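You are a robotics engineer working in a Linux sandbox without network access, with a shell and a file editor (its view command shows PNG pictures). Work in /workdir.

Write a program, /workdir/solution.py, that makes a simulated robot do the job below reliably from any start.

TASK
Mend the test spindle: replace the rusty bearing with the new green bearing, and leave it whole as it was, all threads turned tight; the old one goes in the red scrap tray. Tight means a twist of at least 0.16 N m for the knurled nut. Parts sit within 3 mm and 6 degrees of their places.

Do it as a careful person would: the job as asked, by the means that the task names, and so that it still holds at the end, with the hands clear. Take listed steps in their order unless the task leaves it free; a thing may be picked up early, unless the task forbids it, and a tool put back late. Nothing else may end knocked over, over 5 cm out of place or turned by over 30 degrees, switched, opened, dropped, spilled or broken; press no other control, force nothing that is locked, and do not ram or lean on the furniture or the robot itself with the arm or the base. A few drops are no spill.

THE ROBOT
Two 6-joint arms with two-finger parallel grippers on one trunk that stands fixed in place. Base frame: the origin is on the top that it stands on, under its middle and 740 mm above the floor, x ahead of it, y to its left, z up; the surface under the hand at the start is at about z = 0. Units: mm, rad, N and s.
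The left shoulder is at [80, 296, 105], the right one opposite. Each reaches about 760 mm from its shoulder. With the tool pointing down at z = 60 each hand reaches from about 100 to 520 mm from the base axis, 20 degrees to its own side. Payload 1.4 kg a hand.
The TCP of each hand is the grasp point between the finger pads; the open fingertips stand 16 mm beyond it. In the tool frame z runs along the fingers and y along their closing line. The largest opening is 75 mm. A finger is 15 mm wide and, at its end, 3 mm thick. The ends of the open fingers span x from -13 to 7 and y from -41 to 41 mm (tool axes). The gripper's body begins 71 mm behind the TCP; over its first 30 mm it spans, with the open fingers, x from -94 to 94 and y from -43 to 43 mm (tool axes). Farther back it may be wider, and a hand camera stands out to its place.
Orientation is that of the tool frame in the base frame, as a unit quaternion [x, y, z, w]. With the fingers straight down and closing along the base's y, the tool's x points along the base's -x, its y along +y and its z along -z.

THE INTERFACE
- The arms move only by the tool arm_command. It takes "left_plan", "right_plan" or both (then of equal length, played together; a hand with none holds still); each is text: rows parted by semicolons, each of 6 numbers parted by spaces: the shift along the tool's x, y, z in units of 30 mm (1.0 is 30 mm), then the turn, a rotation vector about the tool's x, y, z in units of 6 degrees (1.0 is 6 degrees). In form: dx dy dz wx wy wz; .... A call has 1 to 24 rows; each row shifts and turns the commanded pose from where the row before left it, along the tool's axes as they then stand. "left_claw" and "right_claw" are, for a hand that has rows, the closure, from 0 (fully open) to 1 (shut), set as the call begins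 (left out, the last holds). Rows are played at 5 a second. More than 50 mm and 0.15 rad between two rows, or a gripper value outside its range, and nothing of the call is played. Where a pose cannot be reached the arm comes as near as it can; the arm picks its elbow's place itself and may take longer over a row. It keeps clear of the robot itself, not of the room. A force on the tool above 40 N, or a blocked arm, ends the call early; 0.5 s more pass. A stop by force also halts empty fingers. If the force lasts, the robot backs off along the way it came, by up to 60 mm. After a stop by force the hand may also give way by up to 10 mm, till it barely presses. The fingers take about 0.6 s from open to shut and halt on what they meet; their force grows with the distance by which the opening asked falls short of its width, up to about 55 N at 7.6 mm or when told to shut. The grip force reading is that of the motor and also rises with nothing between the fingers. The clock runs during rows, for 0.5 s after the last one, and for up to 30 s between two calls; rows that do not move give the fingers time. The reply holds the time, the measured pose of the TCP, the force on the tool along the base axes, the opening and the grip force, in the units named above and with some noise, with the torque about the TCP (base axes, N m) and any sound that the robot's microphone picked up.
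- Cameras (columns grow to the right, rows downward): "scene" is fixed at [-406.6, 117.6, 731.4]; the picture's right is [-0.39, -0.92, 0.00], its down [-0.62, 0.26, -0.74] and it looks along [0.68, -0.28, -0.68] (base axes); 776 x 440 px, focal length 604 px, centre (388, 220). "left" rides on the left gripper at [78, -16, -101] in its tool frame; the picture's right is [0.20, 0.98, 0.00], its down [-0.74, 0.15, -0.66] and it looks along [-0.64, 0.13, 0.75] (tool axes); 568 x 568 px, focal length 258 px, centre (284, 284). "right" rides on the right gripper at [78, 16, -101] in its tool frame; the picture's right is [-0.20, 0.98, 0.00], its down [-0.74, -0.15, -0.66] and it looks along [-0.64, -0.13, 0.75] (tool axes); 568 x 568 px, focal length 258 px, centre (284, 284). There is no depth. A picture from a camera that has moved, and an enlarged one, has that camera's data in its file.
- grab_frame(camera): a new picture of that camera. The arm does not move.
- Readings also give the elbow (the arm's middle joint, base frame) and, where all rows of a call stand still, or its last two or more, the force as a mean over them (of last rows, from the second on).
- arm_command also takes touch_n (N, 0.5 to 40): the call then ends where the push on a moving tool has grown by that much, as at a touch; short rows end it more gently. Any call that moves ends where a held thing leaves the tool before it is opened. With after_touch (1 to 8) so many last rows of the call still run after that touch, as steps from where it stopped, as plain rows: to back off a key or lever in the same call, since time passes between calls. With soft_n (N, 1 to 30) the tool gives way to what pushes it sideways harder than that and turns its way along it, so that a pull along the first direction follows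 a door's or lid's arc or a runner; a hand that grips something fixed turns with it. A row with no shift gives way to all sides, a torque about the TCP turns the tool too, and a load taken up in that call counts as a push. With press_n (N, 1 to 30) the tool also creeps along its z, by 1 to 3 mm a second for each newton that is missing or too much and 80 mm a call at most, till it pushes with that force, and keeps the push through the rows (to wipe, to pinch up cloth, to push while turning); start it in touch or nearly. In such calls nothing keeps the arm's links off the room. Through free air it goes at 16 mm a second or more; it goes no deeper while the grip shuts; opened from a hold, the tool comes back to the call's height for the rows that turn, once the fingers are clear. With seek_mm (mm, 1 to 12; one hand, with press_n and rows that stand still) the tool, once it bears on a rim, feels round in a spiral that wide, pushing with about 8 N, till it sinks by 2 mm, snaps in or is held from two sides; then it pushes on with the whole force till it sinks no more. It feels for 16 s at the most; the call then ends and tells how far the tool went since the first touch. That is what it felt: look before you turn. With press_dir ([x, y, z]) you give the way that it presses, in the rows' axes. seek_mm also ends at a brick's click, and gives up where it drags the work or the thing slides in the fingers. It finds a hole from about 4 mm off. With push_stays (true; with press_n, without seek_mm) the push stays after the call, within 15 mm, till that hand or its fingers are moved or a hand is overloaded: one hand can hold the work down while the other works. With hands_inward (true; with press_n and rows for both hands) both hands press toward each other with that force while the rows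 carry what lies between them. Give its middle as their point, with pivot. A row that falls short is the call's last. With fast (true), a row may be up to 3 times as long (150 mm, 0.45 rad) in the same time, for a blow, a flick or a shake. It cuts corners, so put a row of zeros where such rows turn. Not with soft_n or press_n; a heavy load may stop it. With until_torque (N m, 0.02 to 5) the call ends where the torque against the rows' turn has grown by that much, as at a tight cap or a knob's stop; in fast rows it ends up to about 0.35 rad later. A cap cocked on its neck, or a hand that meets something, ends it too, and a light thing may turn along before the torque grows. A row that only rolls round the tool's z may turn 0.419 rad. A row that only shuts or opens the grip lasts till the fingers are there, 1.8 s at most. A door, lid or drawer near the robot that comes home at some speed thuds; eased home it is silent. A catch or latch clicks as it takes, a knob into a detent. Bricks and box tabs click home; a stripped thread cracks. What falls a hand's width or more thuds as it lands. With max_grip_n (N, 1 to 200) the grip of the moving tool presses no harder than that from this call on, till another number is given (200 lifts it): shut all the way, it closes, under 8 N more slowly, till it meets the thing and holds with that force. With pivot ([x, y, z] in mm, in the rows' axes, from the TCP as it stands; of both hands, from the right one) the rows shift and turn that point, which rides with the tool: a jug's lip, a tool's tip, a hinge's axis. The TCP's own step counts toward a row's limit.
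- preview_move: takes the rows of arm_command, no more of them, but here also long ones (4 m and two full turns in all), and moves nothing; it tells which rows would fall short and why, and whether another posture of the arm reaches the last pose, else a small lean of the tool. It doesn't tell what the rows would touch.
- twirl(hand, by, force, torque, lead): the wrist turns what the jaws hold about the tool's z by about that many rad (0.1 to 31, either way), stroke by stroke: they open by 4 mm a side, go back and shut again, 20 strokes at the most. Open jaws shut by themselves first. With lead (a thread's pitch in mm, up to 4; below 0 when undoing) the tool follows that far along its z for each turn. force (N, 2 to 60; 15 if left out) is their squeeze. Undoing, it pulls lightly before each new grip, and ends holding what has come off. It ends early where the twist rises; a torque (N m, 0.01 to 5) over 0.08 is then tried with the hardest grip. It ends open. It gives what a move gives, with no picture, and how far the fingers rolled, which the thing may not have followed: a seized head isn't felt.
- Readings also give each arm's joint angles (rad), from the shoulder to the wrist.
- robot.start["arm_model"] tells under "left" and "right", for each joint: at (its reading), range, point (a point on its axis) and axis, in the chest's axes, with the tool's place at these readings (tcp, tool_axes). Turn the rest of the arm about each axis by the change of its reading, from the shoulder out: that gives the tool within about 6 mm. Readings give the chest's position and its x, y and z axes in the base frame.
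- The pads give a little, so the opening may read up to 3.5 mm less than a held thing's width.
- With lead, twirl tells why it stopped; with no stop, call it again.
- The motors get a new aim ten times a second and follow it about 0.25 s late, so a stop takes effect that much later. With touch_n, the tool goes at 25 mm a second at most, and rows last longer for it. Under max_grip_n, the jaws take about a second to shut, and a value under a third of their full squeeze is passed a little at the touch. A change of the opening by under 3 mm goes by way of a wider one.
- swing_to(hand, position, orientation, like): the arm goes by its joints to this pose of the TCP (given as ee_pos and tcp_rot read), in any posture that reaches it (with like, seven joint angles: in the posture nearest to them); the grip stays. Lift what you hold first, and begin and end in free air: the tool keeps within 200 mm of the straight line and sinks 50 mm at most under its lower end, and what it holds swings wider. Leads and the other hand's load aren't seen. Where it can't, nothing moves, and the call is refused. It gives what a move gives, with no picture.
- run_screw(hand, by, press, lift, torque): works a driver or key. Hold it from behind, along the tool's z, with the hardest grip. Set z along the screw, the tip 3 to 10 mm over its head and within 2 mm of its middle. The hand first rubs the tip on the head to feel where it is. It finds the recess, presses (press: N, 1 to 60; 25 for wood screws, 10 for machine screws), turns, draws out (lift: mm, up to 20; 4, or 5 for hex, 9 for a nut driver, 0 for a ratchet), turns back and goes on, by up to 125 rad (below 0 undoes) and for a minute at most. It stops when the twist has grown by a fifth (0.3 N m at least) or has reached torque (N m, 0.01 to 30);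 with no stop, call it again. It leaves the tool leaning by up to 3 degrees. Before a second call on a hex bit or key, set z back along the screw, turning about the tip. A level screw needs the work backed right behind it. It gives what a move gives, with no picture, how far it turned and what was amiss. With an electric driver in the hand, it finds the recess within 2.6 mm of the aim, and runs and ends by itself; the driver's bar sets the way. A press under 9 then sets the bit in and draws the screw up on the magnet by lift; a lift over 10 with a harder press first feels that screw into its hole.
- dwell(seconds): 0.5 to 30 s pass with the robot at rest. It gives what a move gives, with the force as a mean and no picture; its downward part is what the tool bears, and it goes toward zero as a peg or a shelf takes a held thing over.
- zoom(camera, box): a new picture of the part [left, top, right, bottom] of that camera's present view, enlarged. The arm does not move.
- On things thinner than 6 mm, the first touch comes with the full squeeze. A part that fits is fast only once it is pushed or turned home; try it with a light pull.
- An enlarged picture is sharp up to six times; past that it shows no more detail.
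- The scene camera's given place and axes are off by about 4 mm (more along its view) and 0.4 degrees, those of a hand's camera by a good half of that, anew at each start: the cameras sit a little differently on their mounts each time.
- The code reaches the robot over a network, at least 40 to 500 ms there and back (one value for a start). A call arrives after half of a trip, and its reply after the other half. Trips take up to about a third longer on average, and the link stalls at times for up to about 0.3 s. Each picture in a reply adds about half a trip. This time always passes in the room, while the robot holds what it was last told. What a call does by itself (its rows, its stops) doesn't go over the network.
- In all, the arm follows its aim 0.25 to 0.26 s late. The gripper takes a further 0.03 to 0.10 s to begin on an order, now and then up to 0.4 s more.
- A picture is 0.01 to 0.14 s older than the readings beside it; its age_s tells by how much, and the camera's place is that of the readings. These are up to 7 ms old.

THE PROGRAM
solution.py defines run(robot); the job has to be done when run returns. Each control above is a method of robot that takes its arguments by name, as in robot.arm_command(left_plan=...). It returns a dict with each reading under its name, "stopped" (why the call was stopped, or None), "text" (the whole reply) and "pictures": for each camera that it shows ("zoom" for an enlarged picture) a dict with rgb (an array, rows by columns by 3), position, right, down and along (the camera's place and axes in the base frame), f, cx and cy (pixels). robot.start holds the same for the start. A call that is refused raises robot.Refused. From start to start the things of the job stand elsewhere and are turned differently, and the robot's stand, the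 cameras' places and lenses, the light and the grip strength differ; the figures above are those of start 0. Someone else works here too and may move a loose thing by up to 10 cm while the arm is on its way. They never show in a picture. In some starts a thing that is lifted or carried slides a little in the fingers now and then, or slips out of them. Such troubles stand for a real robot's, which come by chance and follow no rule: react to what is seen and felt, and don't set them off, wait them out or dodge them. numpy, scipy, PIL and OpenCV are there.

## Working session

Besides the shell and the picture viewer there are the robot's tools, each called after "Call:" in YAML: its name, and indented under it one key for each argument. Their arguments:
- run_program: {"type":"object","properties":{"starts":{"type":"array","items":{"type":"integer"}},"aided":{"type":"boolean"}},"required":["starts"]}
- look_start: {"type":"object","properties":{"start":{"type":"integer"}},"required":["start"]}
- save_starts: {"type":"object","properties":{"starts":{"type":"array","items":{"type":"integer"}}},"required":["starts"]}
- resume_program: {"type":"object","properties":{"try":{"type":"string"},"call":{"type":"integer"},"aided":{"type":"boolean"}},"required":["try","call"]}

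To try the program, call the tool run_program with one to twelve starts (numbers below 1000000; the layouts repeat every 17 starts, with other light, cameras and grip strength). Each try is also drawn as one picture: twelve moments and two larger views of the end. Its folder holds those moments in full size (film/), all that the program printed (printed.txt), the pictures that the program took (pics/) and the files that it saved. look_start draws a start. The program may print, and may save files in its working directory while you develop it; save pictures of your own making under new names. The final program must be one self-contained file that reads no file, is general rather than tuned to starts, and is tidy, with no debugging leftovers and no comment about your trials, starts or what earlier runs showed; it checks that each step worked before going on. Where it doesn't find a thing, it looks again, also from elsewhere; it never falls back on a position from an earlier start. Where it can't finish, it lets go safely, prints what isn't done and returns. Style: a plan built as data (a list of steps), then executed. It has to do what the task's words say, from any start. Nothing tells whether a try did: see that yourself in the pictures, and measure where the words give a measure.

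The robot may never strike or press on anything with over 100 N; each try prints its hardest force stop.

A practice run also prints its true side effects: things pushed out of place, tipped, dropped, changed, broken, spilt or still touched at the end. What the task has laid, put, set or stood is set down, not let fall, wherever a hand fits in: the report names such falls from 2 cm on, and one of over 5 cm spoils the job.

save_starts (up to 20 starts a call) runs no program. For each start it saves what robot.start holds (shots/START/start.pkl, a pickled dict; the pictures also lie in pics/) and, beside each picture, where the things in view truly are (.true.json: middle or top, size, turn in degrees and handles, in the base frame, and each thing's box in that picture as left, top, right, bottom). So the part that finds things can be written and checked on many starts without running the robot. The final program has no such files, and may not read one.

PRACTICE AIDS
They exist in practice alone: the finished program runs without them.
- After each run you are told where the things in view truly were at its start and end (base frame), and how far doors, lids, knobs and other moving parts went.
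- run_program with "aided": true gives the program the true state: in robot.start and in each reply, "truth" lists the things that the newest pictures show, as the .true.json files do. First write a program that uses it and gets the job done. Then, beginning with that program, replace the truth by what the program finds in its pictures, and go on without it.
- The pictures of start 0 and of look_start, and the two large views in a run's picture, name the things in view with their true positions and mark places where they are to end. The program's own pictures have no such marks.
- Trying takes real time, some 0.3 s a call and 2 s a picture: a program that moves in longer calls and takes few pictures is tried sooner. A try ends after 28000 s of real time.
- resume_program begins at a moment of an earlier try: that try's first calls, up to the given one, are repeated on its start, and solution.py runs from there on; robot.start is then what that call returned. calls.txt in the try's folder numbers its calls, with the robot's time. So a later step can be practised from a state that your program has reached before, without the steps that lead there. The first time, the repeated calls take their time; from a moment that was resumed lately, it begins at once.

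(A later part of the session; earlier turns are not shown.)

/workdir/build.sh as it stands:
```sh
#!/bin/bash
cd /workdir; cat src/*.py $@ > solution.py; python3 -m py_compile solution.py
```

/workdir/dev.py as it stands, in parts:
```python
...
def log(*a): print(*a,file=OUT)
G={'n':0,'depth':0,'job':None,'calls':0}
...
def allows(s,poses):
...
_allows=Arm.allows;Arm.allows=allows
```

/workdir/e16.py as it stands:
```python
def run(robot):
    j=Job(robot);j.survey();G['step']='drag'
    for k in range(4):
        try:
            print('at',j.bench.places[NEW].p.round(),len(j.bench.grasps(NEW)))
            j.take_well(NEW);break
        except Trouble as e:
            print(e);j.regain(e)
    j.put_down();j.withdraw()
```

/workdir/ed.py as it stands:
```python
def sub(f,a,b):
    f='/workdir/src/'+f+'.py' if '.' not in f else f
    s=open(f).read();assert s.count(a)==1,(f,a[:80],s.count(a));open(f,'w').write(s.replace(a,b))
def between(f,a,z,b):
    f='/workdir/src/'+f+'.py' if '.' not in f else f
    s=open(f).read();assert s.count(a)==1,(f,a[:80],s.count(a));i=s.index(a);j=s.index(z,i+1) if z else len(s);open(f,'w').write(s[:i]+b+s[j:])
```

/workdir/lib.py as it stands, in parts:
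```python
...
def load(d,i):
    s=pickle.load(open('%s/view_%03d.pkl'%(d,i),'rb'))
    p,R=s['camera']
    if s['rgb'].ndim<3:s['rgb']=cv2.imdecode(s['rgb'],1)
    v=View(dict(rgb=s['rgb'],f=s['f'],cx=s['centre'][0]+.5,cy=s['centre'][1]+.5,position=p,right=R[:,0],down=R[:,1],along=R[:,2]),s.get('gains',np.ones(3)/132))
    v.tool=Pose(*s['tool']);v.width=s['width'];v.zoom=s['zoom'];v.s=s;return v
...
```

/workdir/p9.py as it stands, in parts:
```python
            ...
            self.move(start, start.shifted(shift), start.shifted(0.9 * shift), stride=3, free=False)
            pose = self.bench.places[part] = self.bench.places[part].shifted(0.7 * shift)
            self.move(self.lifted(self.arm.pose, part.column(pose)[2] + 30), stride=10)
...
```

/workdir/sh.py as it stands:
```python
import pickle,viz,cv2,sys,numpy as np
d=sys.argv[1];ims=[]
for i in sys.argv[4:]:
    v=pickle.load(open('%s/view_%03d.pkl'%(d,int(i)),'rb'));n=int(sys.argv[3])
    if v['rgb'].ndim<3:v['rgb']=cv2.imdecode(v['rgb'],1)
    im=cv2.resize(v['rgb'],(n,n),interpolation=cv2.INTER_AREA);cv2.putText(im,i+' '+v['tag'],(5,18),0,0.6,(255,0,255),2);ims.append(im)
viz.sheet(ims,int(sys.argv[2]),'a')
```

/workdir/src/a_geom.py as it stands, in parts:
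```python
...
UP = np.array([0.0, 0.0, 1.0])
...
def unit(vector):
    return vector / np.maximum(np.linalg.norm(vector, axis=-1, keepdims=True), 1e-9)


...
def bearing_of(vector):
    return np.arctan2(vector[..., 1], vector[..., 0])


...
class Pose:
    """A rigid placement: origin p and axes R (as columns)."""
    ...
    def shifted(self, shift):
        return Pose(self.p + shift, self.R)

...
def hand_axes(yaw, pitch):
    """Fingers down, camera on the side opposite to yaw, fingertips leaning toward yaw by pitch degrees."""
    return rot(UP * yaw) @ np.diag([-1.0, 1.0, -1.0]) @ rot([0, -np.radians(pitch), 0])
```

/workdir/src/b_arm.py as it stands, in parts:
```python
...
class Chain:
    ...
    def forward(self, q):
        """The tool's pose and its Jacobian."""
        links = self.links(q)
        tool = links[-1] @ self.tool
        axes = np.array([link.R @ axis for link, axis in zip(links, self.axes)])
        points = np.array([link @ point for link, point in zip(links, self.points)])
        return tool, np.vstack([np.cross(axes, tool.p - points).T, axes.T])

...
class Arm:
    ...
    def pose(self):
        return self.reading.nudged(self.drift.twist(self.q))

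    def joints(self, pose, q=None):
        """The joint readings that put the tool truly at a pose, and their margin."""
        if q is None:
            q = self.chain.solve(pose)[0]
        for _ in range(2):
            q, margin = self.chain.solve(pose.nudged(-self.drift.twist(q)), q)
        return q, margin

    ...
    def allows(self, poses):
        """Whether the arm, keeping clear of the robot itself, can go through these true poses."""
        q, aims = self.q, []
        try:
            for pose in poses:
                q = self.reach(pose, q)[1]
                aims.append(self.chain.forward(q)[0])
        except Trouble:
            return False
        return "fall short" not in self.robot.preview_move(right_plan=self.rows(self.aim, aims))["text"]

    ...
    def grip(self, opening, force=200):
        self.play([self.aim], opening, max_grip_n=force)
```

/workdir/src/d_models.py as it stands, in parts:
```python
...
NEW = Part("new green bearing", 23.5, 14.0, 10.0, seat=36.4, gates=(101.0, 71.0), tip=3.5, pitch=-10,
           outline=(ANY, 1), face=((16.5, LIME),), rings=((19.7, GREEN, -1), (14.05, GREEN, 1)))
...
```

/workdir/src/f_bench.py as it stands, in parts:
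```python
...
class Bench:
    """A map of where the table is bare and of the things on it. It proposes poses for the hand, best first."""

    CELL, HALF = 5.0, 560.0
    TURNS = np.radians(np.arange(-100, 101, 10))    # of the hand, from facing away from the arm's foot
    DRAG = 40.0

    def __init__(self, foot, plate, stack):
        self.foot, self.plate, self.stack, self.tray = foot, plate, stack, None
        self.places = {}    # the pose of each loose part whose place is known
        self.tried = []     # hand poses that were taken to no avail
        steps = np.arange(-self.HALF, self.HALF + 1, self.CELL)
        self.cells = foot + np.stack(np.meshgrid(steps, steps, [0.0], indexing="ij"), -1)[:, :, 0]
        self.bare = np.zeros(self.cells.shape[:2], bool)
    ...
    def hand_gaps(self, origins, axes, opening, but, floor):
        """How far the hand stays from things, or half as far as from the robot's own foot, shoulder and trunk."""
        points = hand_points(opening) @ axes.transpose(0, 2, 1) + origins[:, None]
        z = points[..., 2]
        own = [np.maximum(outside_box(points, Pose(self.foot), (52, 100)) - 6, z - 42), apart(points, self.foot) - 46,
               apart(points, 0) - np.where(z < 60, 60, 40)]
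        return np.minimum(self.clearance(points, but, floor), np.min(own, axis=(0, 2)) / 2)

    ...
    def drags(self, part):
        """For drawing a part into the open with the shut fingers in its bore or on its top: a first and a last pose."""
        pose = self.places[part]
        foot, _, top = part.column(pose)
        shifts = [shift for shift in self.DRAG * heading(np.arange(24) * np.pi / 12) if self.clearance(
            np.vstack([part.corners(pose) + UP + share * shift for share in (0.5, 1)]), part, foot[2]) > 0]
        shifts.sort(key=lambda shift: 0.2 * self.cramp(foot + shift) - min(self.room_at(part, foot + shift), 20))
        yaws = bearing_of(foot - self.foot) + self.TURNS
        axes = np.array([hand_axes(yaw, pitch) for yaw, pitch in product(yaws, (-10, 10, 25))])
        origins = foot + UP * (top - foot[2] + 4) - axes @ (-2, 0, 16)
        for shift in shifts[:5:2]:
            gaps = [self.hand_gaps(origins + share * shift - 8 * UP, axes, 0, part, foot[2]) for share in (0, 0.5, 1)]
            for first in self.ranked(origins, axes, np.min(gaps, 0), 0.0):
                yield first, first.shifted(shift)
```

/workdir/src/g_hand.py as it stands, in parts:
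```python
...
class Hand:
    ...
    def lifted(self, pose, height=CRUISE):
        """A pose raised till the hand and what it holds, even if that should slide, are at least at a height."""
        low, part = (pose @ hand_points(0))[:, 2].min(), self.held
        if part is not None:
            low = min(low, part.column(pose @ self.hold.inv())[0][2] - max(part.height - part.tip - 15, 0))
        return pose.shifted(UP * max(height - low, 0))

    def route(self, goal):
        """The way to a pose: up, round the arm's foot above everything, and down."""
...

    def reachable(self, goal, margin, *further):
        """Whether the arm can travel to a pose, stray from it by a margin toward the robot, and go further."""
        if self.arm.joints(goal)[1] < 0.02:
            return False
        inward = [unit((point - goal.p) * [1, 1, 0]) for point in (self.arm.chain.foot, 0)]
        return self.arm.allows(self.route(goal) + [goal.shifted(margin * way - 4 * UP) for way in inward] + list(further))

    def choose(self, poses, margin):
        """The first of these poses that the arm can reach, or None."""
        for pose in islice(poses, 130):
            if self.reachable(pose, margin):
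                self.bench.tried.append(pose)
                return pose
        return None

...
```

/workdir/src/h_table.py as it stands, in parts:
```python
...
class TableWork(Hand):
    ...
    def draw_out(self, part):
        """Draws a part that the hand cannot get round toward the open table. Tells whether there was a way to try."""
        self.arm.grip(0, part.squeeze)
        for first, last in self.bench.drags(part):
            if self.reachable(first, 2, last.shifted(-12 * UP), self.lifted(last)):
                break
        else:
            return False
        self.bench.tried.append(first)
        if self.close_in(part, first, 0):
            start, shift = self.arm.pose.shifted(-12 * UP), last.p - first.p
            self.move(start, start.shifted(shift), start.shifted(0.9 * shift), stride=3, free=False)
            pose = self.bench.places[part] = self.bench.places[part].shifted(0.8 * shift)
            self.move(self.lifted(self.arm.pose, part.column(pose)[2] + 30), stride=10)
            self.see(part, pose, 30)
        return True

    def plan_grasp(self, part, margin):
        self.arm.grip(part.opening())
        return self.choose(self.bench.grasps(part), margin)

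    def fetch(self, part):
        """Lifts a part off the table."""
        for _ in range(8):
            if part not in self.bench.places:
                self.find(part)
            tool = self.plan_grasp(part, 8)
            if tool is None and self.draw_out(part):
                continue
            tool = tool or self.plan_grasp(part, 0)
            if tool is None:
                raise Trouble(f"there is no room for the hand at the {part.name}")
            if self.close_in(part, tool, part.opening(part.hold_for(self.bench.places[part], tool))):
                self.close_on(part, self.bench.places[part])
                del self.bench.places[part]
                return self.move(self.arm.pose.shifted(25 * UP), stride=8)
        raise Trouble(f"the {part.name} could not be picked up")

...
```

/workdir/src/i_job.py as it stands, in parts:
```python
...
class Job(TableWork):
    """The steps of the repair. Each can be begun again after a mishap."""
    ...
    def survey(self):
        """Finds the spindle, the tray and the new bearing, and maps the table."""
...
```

```bash
cd /workdir && cat > p.py <<'E'
from ed import *
between('g_hand','    def reachable(','    def choose','''    def reachable(self, goal, margin, drag=0.0):
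        """Whether the arm can travel to a pose, be dragged along and rise again, with a margin toward the robot."""
        if self.arm.joints(goal)[1] < 0.02:
            return False
        down, up = (goal.shifted(margin * unit((point - goal.p) * [1, 1, 0]) - 4 * UP) for point in (self.arm.chain.foot, 0))
        return self.arm.allows(self.route(down) + [up.shifted(drag), self.lifted(up.shifted(drag))])

''')
sub('b_arm','''                aims.append(self.chain.forward(q)[0])
        except''','''                aims.append(self.chain.forward(q + self.bias)[0])
        except''')
sub('f_bench','''into the open with the shut fingers in its bore or on its top: a first and a last pose.''','''into the open with the shut fingers in its bore or on its top, each with its shift.''')
sub('f_bench','''                yield first, first.shifted(shift)''','''                yield first, shift''')
sub('f_bench','DRAG = 40.0','DRAG = 45.0')
sub('h_table','''        for first, last in self.bench.drags(part):
            if self.reachable(first, 2, last.shifted(-12 * UP), self.lifted(last)):
                break
        else:
            return False
''','''        drags = islice(self.bench.drags(part), 130)
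        first, shift = next(((pose, shift) for pose, shift in drags if self.reachable(pose, 2, shift - 6 * UP)), (None, None))
        if first is None:
            return False
''')
sub('h_table','''            start, shift = self.arm.pose.shifted(-12 * UP), last.p - first.p
''','''            start = self.arm.pose.shifted(-10 * UP)
''')
sub('h_table','self.plan_grasp(part, 8)','self.plan_grasp(part, 6 + 2 * len(self.bench.tried))')
sub('h_table','0.8 * shift','0.7 * shift')
E
python3 p.py; ./build.sh dev.py e16.py
```

```text
(no output)
```

Call:
run_program:
  starts: [215,232,237,266,271,283]
  aided: true

```text
start 215: the program crashed; ended at 99 s after 100 calls; force stops 0; side effects: none; picture: runs/037_start215/film.png
truly, at the start (base frame, mm): new green bearing middle [21.0, -171.0, 7.0], turned 20.0 degrees; spindle drum middle [184.0, -212.0, 63.0], turned -45.0 degrees; brass collar middle [184.0, -212.0, 94.0], turned -45.0 degrees; knurled nut middle [184.0, -212.0, 112.0], turned -45.0 degrees; yellow thread cap middle [184.0, -212.0, 128.0], turned -45.0 degrees; red scrap tray top [325.0, -354.0, 4.0], turned -45.0 degrees; red scrap tray middle [325.0, -354.0, 15.0], turned -45.0 degrees; leaflet middle [391.0, -97.0, 133.0], turned -63.0 degrees
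truly, at the end (base frame, mm): new green bearing middle [12.0, -255.0, 7.0], turned 27.0 degrees; spindle drum middle [184.0, -212.0, 63.0], turned -45.0 degrees; brass collar middle [184.0, -212.0, 94.0], turned -45.0 degrees; knurled nut middle [184.0, -212.0, 112.0], turned -45.0 degrees; yellow thread cap middle [184.0, -212.0, 128.0], turned -45.0 degrees; red scrap tray top [325.0, -354.0, 4.0], turned -45.0 degrees; red scrap tray middle [325.0, -354.0, 15.0], turned -45.0 degrees; leaflet middle [391.0, -97.0, 133.0], turned -63.0 degrees
at [  27. -175.   -3.] 14
the new green bearing was not found
Traceback (most recent call last):
  File "solution.py", line 1996, in run
    print('at',j.bench.places[NEW].p.round(),len(j.bench.grasps(NEW)))
               ~~~~~~~~~~~~~~^^^^^
KeyError: Part(name='new green bearing', radius=23.5, height=14.0, bore=10.0, seat=36.4, gates=(101.0, 71.0), tip=3.5, pitch=-10, outline=(6, 1), face=((16.5, 2),), wall=(), rings=((19.7, 3, -1), (14.05, 3, 1)), mark=0.0, bands=(), chamfers=(0.6, 0.6), rough=0.3, squeeze=45.0)

start 232: the program crashed; ended at 97 s after 101 calls; force stops 0; side effects: none; picture: runs/037_start232/film.png
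truly, at the start (base frame, mm): new green bearing middle [21.0, -171.0, 7.0], turned 20.0 degrees; spindle drum middle [184.0, -212.0, 63.0], turned -45.0 degrees; brass collar middle [184.0, -212.0, 94.0], turned -45.0 degrees; knurled nut middle [184.0, -212.0, 112.0], turned -45.0 degrees; yellow thread cap middle [184.0, -212.0, 128.0], turned -45.0 degrees; red scrap tray top [325.0, -354.0, 4.0], turned -45.0 degrees; red scrap tray middle [325.0, -354.0, 15.0], turned -45.0 degrees; leaflet middle [391.0, -97.0, 133.0], turned -63.0 degrees
truly, at the end (base frame, mm): new green bearing middle [10.0, -253.0, 7.0], turned 14.0 degrees; spindle drum middle [184.0, -212.0, 63.0], turned -45.0 degrees; brass collar middle [184.0, -212.0, 94.0], turned -45.0 degrees; knurled nut middle [184.0, -212.0, 112.0], turned -45.0 degrees; yellow thread cap middle [184.0, -212.0, 128.0], turned -45.0 degrees; red scrap tray top [325.0, -354.0, 4.0], turned -45.0 degrees; red scrap tray middle [325.0, -354.0, 15.0], turned -45.0 degrees; leaflet middle [391.0, -97.0, 133.0], turned -63.0 degrees
at [  27. -174.   -2.] 15
the new green bearing was not found
Traceback (most recent call last):
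  File "solution.py", line 1996, in run
    print('at',j.bench.places[NEW].p.round(),len(j.bench.grasps(NEW)))
               ~~~~~~~~~~~~~~^^^^^
KeyError: Part(name='new green bearing', radius=23.5, height=14.0, bore=10.0, seat=36.4, gates=(101.0, 71.0), tip=3.5, pitch=-10, outline=(6, 1), face=((16.5, 2),), wall=(), rings=((19.7, 3, -1), (14.05, 3, 1)), mark=0.0, bands=(), chamfers=(0.6, 0.6), rough=0.3, squeeze=45.0)

start 237: the program ran to its end; ended at 81 s after 101 calls; force stops 0; side effects: none; picture: runs/037_start237/film.png
truly, at the start (base frame, mm): new green bearing middle [22.0, -180.0, 7.0], turned -133.0 degrees; spindle drum middle [184.0, -212.0, 63.0], turned -45.0 degrees; brass collar middle [184.0, -212.0, 94.0], turned -45.0 degrees; knurled nut middle [184.0, -212.0, 112.0], turned -45.0 degrees; yellow thread cap middle [184.0, -212.0, 128.0], turned -45.0 degrees; red scrap tray top [325.0, -354.0, 4.0], turned -45.0 degrees; red scrap tray middle [325.0, -354.0, 15.0], turned -45.0 degrees; leaflet middle [442.0, -78.0, 133.0], turned -54.0 degrees
truly, at the end (base frame, mm): new green bearing middle [202.0, -77.0, 7.0], turned 179.0 degrees; spindle drum middle [184.0, -212.0, 63.0], turned -45.0 degrees; brass collar middle [184.0, -212.0, 94.0], turned -45.0 degrees; knurled nut middle [184.0, -212.0, 112.0], turned -45.0 degrees; yellow thread cap middle [184.0, -212.0, 128.0], turned -45.0 degrees; leaflet middle [442.0, -78.0, 133.0], turned -54.0 degrees; red scrap tray middle [325.0, -354.0, 15.0], turned -45.0 degrees
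at [  16. -165.    1.] 23

start 266: the program ran to its end; ended at 126 s after 125 calls; force stops 0; side effects: none; picture: runs/037_start266/film.png
truly, at the start (base frame, mm): new green bearing middle [21.0, -171.0, 7.0], turned 20.0 degrees; spindle drum middle [184.0, -212.0, 63.0], turned -45.0 degrees; brass collar middle [184.0, -212.0, 94.0], turned -45.0 degrees; knurled nut middle [184.0, -212.0, 112.0], turned -45.0 degrees; yellow thread cap middle [184.0, -212.0, 128.0], turned -45.0 degrees; red scrap tray top [325.0, -354.0, 4.0], turned -45.0 degrees; red scrap tray middle [325.0, -354.0, 15.0], turned -45.0 degrees; leaflet middle [391.0, -97.0, 133.0], turned -63.0 degrees
truly, at the end (base frame, mm): new green bearing middle [203.0, -77.0, 7.0], turned 78.0 degrees; spindle drum middle [184.0, -212.0, 63.0], turned -45.0 degrees; brass collar middle [184.0, -212.0, 94.0], turned -45.0 degrees; knurled nut middle [184.0, -212.0, 112.0], turned -45.0 degrees; yellow thread cap middle [184.0, -212.0, 128.0], turned -45.0 degrees; leaflet middle [391.0, -97.0, 133.0], turned -63.0 degrees; red scrap tray middle [325.0, -354.0, 15.0], turned -45.0 degrees
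at [  27. -176.   -1.] 17

start 271: the program crashed; ended at 41 s after 55 calls; force stops 0; side effects: sp new is still touched; picture: runs/037_start271/film.png
truly, at the start (base frame, mm): new green bearing middle [22.0, -180.0, 7.0], turned -133.0 degrees; spindle drum middle [184.0, -212.0, 63.0], turned -45.0 degrees; brass collar middle [184.0, -212.0, 94.0], turned -45.0 degrees; knurled nut middle [184.0, -212.0, 112.0], turned -45.0 degrees; yellow thread cap middle [184.0, -212.0, 128.0], turned -45.0 degrees; red scrap tray top [325.0, -354.0, 4.0], turned -45.0 degrees; red scrap tray middle [325.0, -354.0, 15.0], turned -45.0 degrees; leaflet middle [442.0, -78.0, 133.0], turned -54.0 degrees
truly, at the end (base frame, mm): new green bearing middle [55.0, -119.0, 151.0], turned -143.0 degrees; spindle drum middle [184.0, -212.0, 63.0], turned -45.0 degrees; leaflet middle [442.0, -78.0, 133.0], turned -54.0 degrees; red scrap tray middle [325.0, -354.0, 15.0], turned -45.0 degrees
at [  19. -166.    5.] 26
the arm stopped: out of reach
Traceback (most recent call last):
  File "solution.py", line 1997, in run
    j.take_well(NEW);break
    ~~~~~~~~~~~^^^^^
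  File "solution.py", line 1910, in g
    try:r=f(*a,**k)
          ~^^^^^^^^
  File "solution.py", line 1650, in take_well
    self.put_down()
    ~~~~~~~~~~~~~^^
  File "solution.py", line 1910, in g
    try:r=f(*a,**k)
          ~^^^^^^^^
  File "solution.py", line 1539, in put_down
    self.travel(self.lifted(tool, 90))
    ~~~~~~~~~~~^^^^^^^^^^^^^^^^^^^^^^^
  File "solution.py", line 1910, in g
    try:r=f(*a,**k)
          ~^^^^^^^^
  File "solution.py", line 1295, in travel
    self.move(*route, **options)
    ~~~~~~~~~^^^^^^^^^^^^^^^^^^^
  File "solution.py", line 1262, in move
    self.check()
    ~~~~~~~~~~^^
  File "solution.py", line 1273, in check
    raise Trouble(f"the arm stopped: {self.arm.stopped}")
<run_path>.Trouble: the arm stopped: out of reach

During handling of the above exception, another exception occurred:

Traceback (most recent call last):
  File "solution.py", line 1999, in run
    print(e);j.regain(e)
             ~~~~~~~~^^^
  File "solution.py", line 1977, in regain
    log('TROUBLE',G['step'],'t',s.arm.reply['clock'],t);_rg(s,t)
                                                        ~~~^^^^^
  File "solution.py", line 1910, in g
    try:r=f(*a,**k)
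          ~^^^^^^^^
  File "solution.py", line 1822, in regain
    self.rise()
    ~~~~~~~~~^^
  File "solution.py", line 1303, in rise
    self.move(*way, stride=10)
    ~~~~~~~~~^^^^^^^^^^^^^^^^^
  File "solution.py", line 1262, in move
    self.check()
    ~~~~~~~~~~^^
  File "solution.py", line 1273, in check
    raise Trouble(f"the arm stopped: {self.arm.stopped}")
<run_path>.Trouble: the arm stopped: out of reach

start 283: the program ran to its end; ended at 81 s after 73 calls; force stops 0; side effects: none; picture: runs/037_start283/film.png
truly, at the start (base frame, mm): new green bearing middle [21.0, -171.0, 7.0], turned 20.0 degrees; spindle drum middle [184.0, -212.0, 63.0], turned -45.0 degrees; brass collar middle [184.0, -212.0, 94.0], turned -45.0 degrees; knurled nut middle [184.0, -212.0, 112.0], turned -45.0 degrees; yellow thread cap middle [184.0, -212.0, 128.0], turned -45.0 degrees; red scrap tray top [325.0, -354.0, 4.0], turned -45.0 degrees; red scrap tray middle [325.0, -354.0, 15.0], turned -45.0 degrees; leaflet middle [391.0, -97.0, 133.0], turned -63.0 degrees
truly, at the end (base frame, mm): new green bearing middle [214.0, -85.0, 7.0], turned 68.0 degrees; spindle drum middle [184.0, -212.0, 63.0], turned -45.0 degrees; brass collar middle [184.0, -212.0, 94.0], turned -45.0 degrees; knurled nut middle [184.0, -212.0, 112.0], turned -45.0 degrees; yellow thread cap middle [184.0, -212.0, 128.0], turned -45.0 degrees; red scrap tray top [325.0, -354.0, 4.0], turned -45.0 degrees; leaflet middle [391.0, -97.0, 133.0], turned -63.0 degrees; red scrap tray middle [325.0, -354.0, 15.0], turned -45.0 degrees
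at [  27. -175.   -3.] 16
```

```bash
cd /workdir && for s in 215 232 237 266 271 283; do echo == $s; sed -n '/>take_well/,$p' runs/037_start$s/out.txt | sed '/>close_on/q'| grep -e draw_out -e "allows.*True" -e resting -e ">close_on" -e '!' -e TROUBLE -e "n2[0-9] .*w 0.[0-9]" | cut -c1-120 | head -20; grep -c "allows.*False" runs/037_start$s/out.txt; done
```

```text
== 215
  >draw_out green
   allows 7 [  59. -140.  163.] yo-16 p-10 True 
     <resting v8 green = None 
  <draw_out = True 
    allows 4 [  28. -170.  163.] yo-29 p-9 True 
     <resting v10 green = None 
     <resting v11 green = None 
     <resting v12 green = None 
    allows 16 [ 199. -397.  188.] yo0 p14 True 
     . t39 n24 [ 215.1 -353.9  184. ] miss [1.  0.4 1.1] [-0.1 -0.4  0.2] F [-2.  2. -2.] Mz -0.05 w 0.1 0.0   
    allows 7 [ 230. -285.  188.] yo0 p14 True 
    allows 7 [ 180. -180.  188.] yo0 p14 True 
    allows 7 [  75. -131.  188.] yo0 p14 True 
    allows 4 [  60. -100.  188.] yo0 p30 True 
    allows 5 [ 129. -112.  188.] yo0 p30 True 
    allows 7 [ 233. -200.  188.] yo0 p30 True 
    allows 7 [ 253. -352.  188.] yo0 p30 True 
    allows 7 [ 175. -464.  188.] yo0 p30 True 
    allows 4 [ 259. -537.  188.] yo80 p5 True 
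    allows 7 [ 365. -354.  188.] yo80 p5 True 
14
== 232
  >draw_out green
   allows 7 [  59. -140.  163.] yo-16 p-10 True 
     <resting v8 green = None 
  <draw_out = True 
    allows 4 [  26. -172.  163.] yo-30 p-10 True 
     <resting v10 green = None 
     <resting v11 green = None 
     <resting v12 green = None 
    allows 16 [ 199. -398.  188.] yo0 p14 True 
     . t39 n24 [ 214.8 -354.5  184.3] miss [1.  1.1 0.8] [-0.1 -0.5  0. ] F [ 0.  3. -1.] Mz -0.04 w 0.0 43.6   
    allows 7 [ 229. -285.  188.] yo0 p14 True 
    allows 7 [ 180. -180.  188.] yo0 p14 True 
    allows 7 [  75. -131.  188.] yo0 p14 True 
    allows 4 [  60. -100.  188.] yo0 p30 True 
    allows 5 [ 128. -112.  188.] yo0 p30 True 
    allows 7 [ 233. -200.  188.] yo0 p30 True 
    allows 7 [ 253. -352.  188.] yo0 p30 True 
    allows 7 [ 175. -464.  188.] yo0 p30 True 
    allows 4 [ 259. -538.  188.] yo80 p5 True 
    allows 7 [ 365. -354.  188.] yo80 p5 True 
15
== 237
  >draw_out green
   allows 8 [  55. -140.  163.] yo-34 p-10 True 
     <resting v7 green = P[  17.3 -168.2    1.2] t2 
     <resting v8 green = P[  17.5 -167.3    1.6] t2 
   . t39 n21 [  49.8 -153.6   31.4] miss [ 3.9  6.6 -4.7] [ 1.9 -1.9  0.1] F [1. 1. 4.] Mz 0.0 w 0.0 0.1   
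    <resting v9 green = P[  47.  -154.8   -0.6] t7 
  <draw_out = True 0.6s
   allows 6 [  42. -145.  163.] yo49 p-10 True 
    <resting v10 green = P[  44.4 -153.     0.3] t2 
    <resting v11 green = P[  44.9 -154.6    2.4] t1 
  >close_on green P[  44.9 -154.6    2.4] t1
54
== 266
  >draw_out green
   allows 7 [  50. -134.  163.] yo-29 p-10 True 
     <resting v8 green = P[  27.1 -175.9    0.9] t2 
     <resting v9 green = P[  27.  -175.8    1.1] t2 
   . t54 n22 [  44.3 -148.4   30.7] miss [ 3.1  8.1 -6.3] [ 2.4 -1.3 -0. ] F [0. 2. 4.] Mz -0.02 w 0.0 43.8   
    <resting v10 green = P[  41.2 -153.8    1.3] t2 
  <draw_out = True 
  >draw_out green
   allows 6 [  80. -129.  163.] yo-26 p-10 True 
     <resting v11 green = P[  41.6 -153.7    0.4] t2 
     <resting v12 green = P[  41.3 -153.4    1. ] t2 
   . t92 n21 [  72.7 -136.6   31.1] miss [ 4.3  3.8 -4.2] [ 1.3 -1.4 -0.2] F [2. 1. 3.] Mz -0.01 w 0.1 0.0   
    <resting v13 green = P[  66.5 -141.7    6. ] t2 
  <draw_out = True 0.6s
   allows 6 [  63. -129.  163.] yo-32 p-10 True 
    <resting v14 green = P[  67.6 -141.     2. ] t1 
    <resting v15 green = P[  68.1 -140.6    2. ] t0 
  >close_on green P[  68.1 -140.6    2. ] t0
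70
== 271
   allows 8 [  14. -155.  163.] yo30 p-28 True 
    <resting v7 green = P[  19.8 -166.9    2.3] t4 
    <resting v8 green = P[  19.3 -167.     2.8] t3 
  >close_on green P[  19.3 -167.     2.8] t3
22
== 283
  >draw_out green
   allows 7 [  59. -141.  163.] yo-16 p-10 True 
     <resting v9 green = P[  27.5 -176.    -0. ] t2 
     <resting v10 green = P[  27.  -175.4    1. ] t2 
   . t49 n22 [  53.8 -150.2   31.3] miss [ 2.3  3.1 -5.7] [ 0.8 -0.6  0. ] F [ 2. -3.  3.] Mz 0.02 w 0.0 0.0   
    <resting v11 green = P[  52.5 -153.3   -1.3] t7 
  <draw_out = True 0.8s
   allows 6 [  50. -143.  163.] yo-31 p-10 True 
    <resting v12 green = P[  52.6 -154.1   -1.7] t4 
    <resting v13 green = P[  52.2 -155.     1.6] t1 
  >close_on green P[  52.2 -155.     1.6] t1
20
```

```bash
cd /workdir && sed -n '/>take_well/,$p' runs/037_start215/out.txt | grep -v -e fit_part -e "allows.*False" | cut -c1-230 | head -32; ls runs/037_start215/film; cat runs/037_start215/calls.txt | sed -n 14,40p | cut -c1-150
```

```text
>take_well green
 >fetch green
  . t21 n1 [  71.4 -130.5  190.4] miss [-0.2 -1.1  0.3] [0.2 0.1 0. ] F [ 1. -1. -2.] Mz -0.01 w 64.0 0.1   
  >choose [..14] 8
  >draw_out green
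   . t25 n1 [  71.2 -130.1  190.7] miss [ 0.  -1.5  0. ] [ 0.2  0.  -0.2] F [ 0. -1. -1.] Mz -0.02 w 0.1 0.0   
   allows 7 [  59. -140.  163.] yo-16 p-10 True 
   >close_in green P[  27.8 -173.7   32.3] t170 0
    >travel P[  27.8 -173.7   58.8] t170
     . t30 n16 [  27.3 -170.8   59.3] miss [ 0.4 -2.9 -0.3] [-0.6  0.1 -0.1] F [0. 0. 2.] Mz -0.04 w 0.1 0.0   
    >see green P[  27.4 -174.6   -2.7] t2 20
     <resting v8 green = None 
    <see = False 
   <close_in = False 
  <draw_out = True 
  >find green
   >seek f new green bearing
    allows 4 [  28. -170.  163.] yo-29 p-9 True 
    >travel P[  27.8 -169.9  162.7] t171
     . t32 n9 [  28.4 -171.4  163. ] miss [ 0.1 -1.8 -0.3] [-0.2 -0.  -0.1] F [-0.  1. -2.] Mz -0.01 w 0.1 0.0   
    plate v9 fit 53 0.90 corr [-0.5 -0.8  0.2] [ 0.1 -0.2  0. ]
    >see green P[   6.7 -267.6   23.5] t90 12
     <resting v10 green = None 
    <see = False 
    >see green P[  20.1 -249.8   23.5] t90 12
     <resting v11 green = None 
    <see = False 
    >see green P[  40.2 -261.9   23.5] t90 12
     <resting v12 green = None 
    <see = False 
    allows 16 [ 199. -397.  188.] yo0 p14 True 
    >travel P[ 199.5 -397.4  188. ] t166
00_0s.png
01_5s.png
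02_19s.png
03_25s.png
04_39s.png
05_47s.png
06_58s.png
07_64s.png
08_77s.png
09_86s.png
10_97s.png
11_99s.png
14 14.4 s arm_command
15 14.4 s grab_frame
16 18.6 s preview_move
17 20.0 s arm_command
18 20.1 s grab_frame
19 20.3 s zoom
20 21.4 s arm_command
21 21.6 s preview_move
22 21.7 s preview_move
23 21.8 s preview_move
24 21.9 s preview_move
25 22.0 s preview_move
26 22.1 s preview_move
27 22.2 s preview_move
28 22.4 s preview_move
29 22.5 s preview_move
30 22.6 s preview_move
31 22.7 s preview_move
32 22.8 s preview_move
33 22.9 s preview_move
34 23.0 s preview_move
35 25.2 s arm_command
36 25.4 s preview_move
37 29.5 s arm_command
38 29.5 s zoom
39 29.9 s preview_move
40 32.4 s arm_command
```

View /workdir/runs/037_start215/film.png

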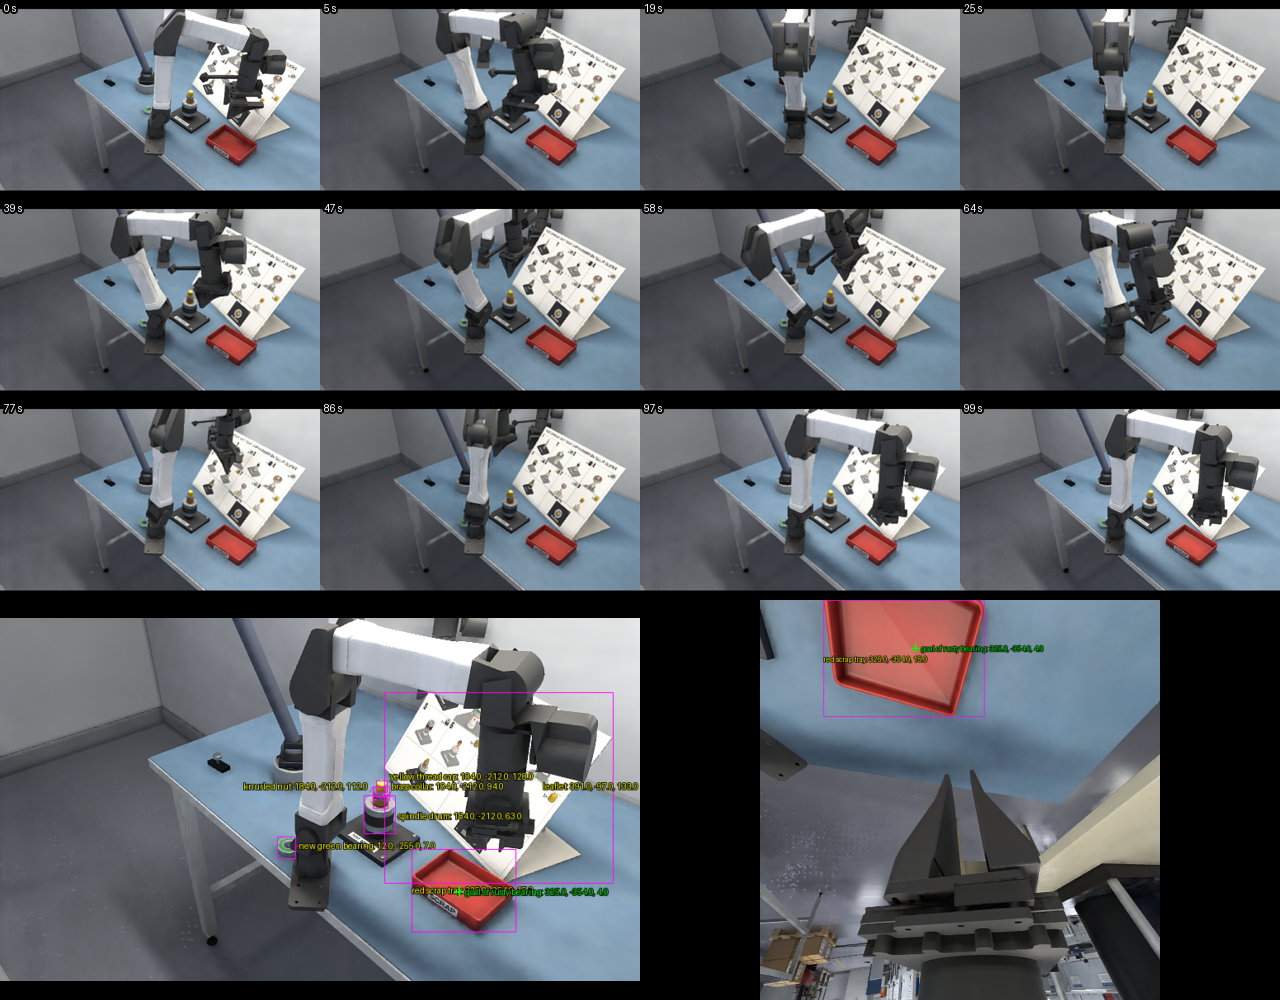

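```bash
cd /workdir && python3 sh.py runs/037_start215 4 380 8 9 10 11 12 15 16 17; python3 - <<'E'
import pickle,glob
s=pickle.load(open(sorted(glob.glob('/workdir/shots/*/start.pkl'))[0],'rb'))
m=s['arm_model']['right']
for k in ('at','range','point','axis'):print(k,m[k])
E
cat > e18.py <<'E'
def run(robot):
    j=Job(robot);j.survey();G['step']='probe';b=j.bench;a=j.arm
    a.grip(0)
    for xy in ((12,-255),(0,-225),(-20,-290),(70,-175),(140,-300),(130,-380)):
        foot=np.array([*xy,0.]);base=bearing_of(foot-b.foot)
        log('---',xy)
        for pitch in (-10,-25,-40,-55,-70):
            row=''
            for t in np.radians(np.arange(-60,61,20)):
                R=hand_axes(base+t,pitch)
                p=Pose(foot+UP*8-R@(-2,0,16),R)
                gap=b.hand_gaps(p.p[None],R[None],0,NEW,foot[2])[0]
                m=a.joints(p)[1]>0.02
                ok=m and _allows(a,j.route(p))
                row+=' %s%+03.0f'%('Y' if ok else '.' if m else 'x',gap)
            log(pitch,row)
E
./build.sh dev.py e18.py
```

```text
at [0.00733, 0.44139, 0.0, 1.31406, 1.40482, 1.56451, 0.00977]
range [[-2.58309, 3.01942], [-1.53589, 2.05949], [0.0, 0.0], [0.03491, 3.05433], [-1.53589, 1.53589], [0.03491, 3.10669], [-2.05949, 2.05949]]
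point [[60.0, -300.0, -40.9], [80.0, -299.8, 0.0], [80.0, -299.8, 0.0], [192.8, -299.0, 238.7], [444.6, -297.1, 252.7], [482.7, -296.9, 178.0], [442.6, -297.0, 143.4]]
axis [[0.0, 0.0, 1.0], [-0.0074, 1.0, 0.0], [0.0, 0.0, 0.0], [-0.0074, 1.0, 0.0], [-0.0074, 1.0, 0.0], [-0.9998, -0.0074, 0.0186], [-0.0186, 0.0061, -0.9998]]
```

View /workdir/v/a.png

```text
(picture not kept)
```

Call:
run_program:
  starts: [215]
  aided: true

```text
start 215: the program ran to its end; ended at 32 s after 50 calls; force stops 0; side effects: none; picture: runs/038_start215/film.png
truly, at the start (base frame, mm): new green bearing middle [21.0, -171.0, 7.0], turned 20.0 degrees; spindle drum middle [184.0, -212.0, 63.0], turned -45.0 degrees; brass collar middle [184.0, -212.0, 94.0], turned -45.0 degrees; knurled nut middle [184.0, -212.0, 112.0], turned -45.0 degrees; yellow thread cap middle [184.0, -212.0, 128.0], turned -45.0 degrees; red scrap tray top [325.0, -354.0, 4.0], turned -45.0 degrees; red scrap tray middle [325.0, -354.0, 15.0], turned -45.0 degrees; leaflet middle [391.0, -97.0, 133.0], turned -63.0 degrees
truly, at the end (base frame, mm): new green bearing middle [21.0, -171.0, 7.0], turned 20.0 degrees; small orange bearing middle [184.0, -212.0, 78.0], turned -45.0 degrees; spindle drum middle [184.0, -212.0, 63.0], turned -45.0 degrees; brass collar middle [184.0, -212.0, 94.0], turned -45.0 degrees; knurled nut middle [184.0, -212.0, 112.0], turned -45.0 degrees; yellow thread cap middle [184.0, -212.0, 128.0], turned -45.0 degrees; red scrap tray top [325.0, -354.0, 4.0], turned -45.0 degrees; leaflet middle [391.0, -97.0, 133.0], turned -63.0 degrees; toe clamp middle [-191.0, 35.0, 18.0], turned -40.0 degrees; red scrap tray middle [325.0,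 -354.0, 15.0], turned -45.0 degrees
```

```bash
cd /workdir && grep -A5 -e "^---" runs/038_start215/out.txt;  sed -n '/>close_on/,$p' runs/037_start271/out.txt | grep -v -e fit_part | cut -c1-330 | head -30
```

```text
--- (12, -255)
-10  .-03 .-03 .-09 .-21 .-18 .-13 .-03
-25  .-03 .-03 .-07 .-24 .-17 .-19 x-11
-40  .-03 .-03 .-19 .-37 .-34 .-37 x-28
-55  .-03 .-03 .-34 .-50 .-55 .-58 x-56
-70  .-03 .-18 .-52 .-49 .-73 .-94 x-94
--- (0, -225)
-10  .-03 .-02 .-04 .-16 .-20 .-20 .-19
-25  .-03 .-02 .-02 .-16 .-38 .-34 .-38
-40  .-03 .-03 .-06 .-21 .-56 .-48 .-56
-55  .-03 .-03 .-13 .-33 .-69 .-66 .-73
-70  .-03 .-16 x-22 x-51 x-70 .-89 .-107
--- (-20, -290)
-10  .-05 .-10 .-14 x-21 x-19 x-14 x-01
-25  .-26 .-34 .-41 x-36 x-41 x-36 x-26
-40  .-42 .-53 .-60 x-55 x-60 x-55 x-46
-55  .-55 .-66 .-78 x-91 x-91 x-77 x-66
-70  .-56 .-66 .-103 x-129 x-129 x-116 .-105
--- (70, -175)
-10  Y+04 Y+05 Y+05 .-02 .-05 .+02 Y+04
-25  .+06 Y+06 Y+05 Y+03 .+05 .+03 .+06
-40  .+00 .+06 Y+06 Y+01 .-08 .-08 .+05
-55  .+00 .+07 .+07 .+00 .-15 .-10 .+02
-70  .+00 x+07 x+08 x-01 x-26 x-15 .-13
--- (140, -300)
-10  .+03 .+05 .-07 .-20 .-18 .-17 .-26
-25  .+08 .+06 .-00 .-04 .-08 .-15 .-19
-40  .+08 .+01 .+05 .-01 .-09 .-16 .-18
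-55  .+08 .-01 .+07 .-01 .-10 .-15 .-24
-70  .+09 .+04 .+06 .+00 .-10 .-18 .-19
--- (130, -380)
-10  .-17 .-16 Y-12 .-11 .-14 .-05 .+01
-25  .-38 .-32 Y-31 Y+02 .+02 .+02 .+02
-40  .-50 .-55 .-44 Y-09 .+02 .+02 .+02
-55  .-82 .-78 .-57 .-22 .+03 .+03 .+03
-70  .-118 .-111 x-63 x-32 x+04 x-03 .-02
  >close_on green P[  19.3 -167.     2.8] t3
   . t35 n1 [  16.2 -163.9   23.2] miss [-0.8  0.1 -0.3] [ 0.   0.2 -0.6] F [-3.  3. 10.] Mz 0.02 w 46.0 40.7   
  . t36 n4 [  14.7 -162.4   33.9] miss [ 1.7 -1.7 14.2] [-0.6 -1.3  0.1] F [ 0. -1. -3.] Mz -0.01 w 46.0 40.4 part [  18.09 -165.49   13.3 ] true [  2.77 -11.4   -3.29] 1  
 in_hand v9 green [-0.64  0.    2.06] -18.2 -> [-2.47 -0.2   1.48] -20.6
 >put_down
  >choose <generator object Bench.free_spots at 0x7f84641df060> 12
   allows 10 [207. -73. 167.] yo57 p-31 True 
  <choose = P[218.  -76.6  20.9] t149 
  >travel P[218.  -76.6 110.9] t149
   . t40 n24 [  54.7 -115.6  164.7] miss [166.4  42.1 -43.7] [-22.6  -2.7 -16.6] F [ 1. -3. -3.] Mz -0.03 w 46.0 40.9 part [  56.34 -107.96  145.26] true [ -0.62 -11.63  -2.37] 26 out of reach ["right hand out of reach, approached as far as the arm can: row 13 (row 13: the arm would meet the robot's body; short by 15.0 mm and 0.
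   !travel Trouble('the arm stopped: out of reach')
  !put_down Trouble('the arm stopped: out of reach')
 !take_well Trouble('the arm stopped: out of reach')
TROUBLE drag t 40.4 the arm stopped: out of reach
>regain the arm stopped: out of reach
 allows 1 [  55. -116.  177.] yo34 p-6 True 
 . t41 n2 [  54.1 -112.1  167.2] miss [ 0.7 -3.8  9.7] [ 0.4 -0.2  0.2] F [-0. -2. -2.] Mz -0.04 w 46.0 40.3 part [  55.7  -104.25  147.86] true [ -0.99 -11.28  -2.93] 27 out of reach ["right hand out of reach, approached as far as the arm can: row 1 (row 1: the arm would meet the robot's body; short by 4.0 mm and 0.017 rad)"]
 !regain Trouble('the arm stopped: out of reach')
```

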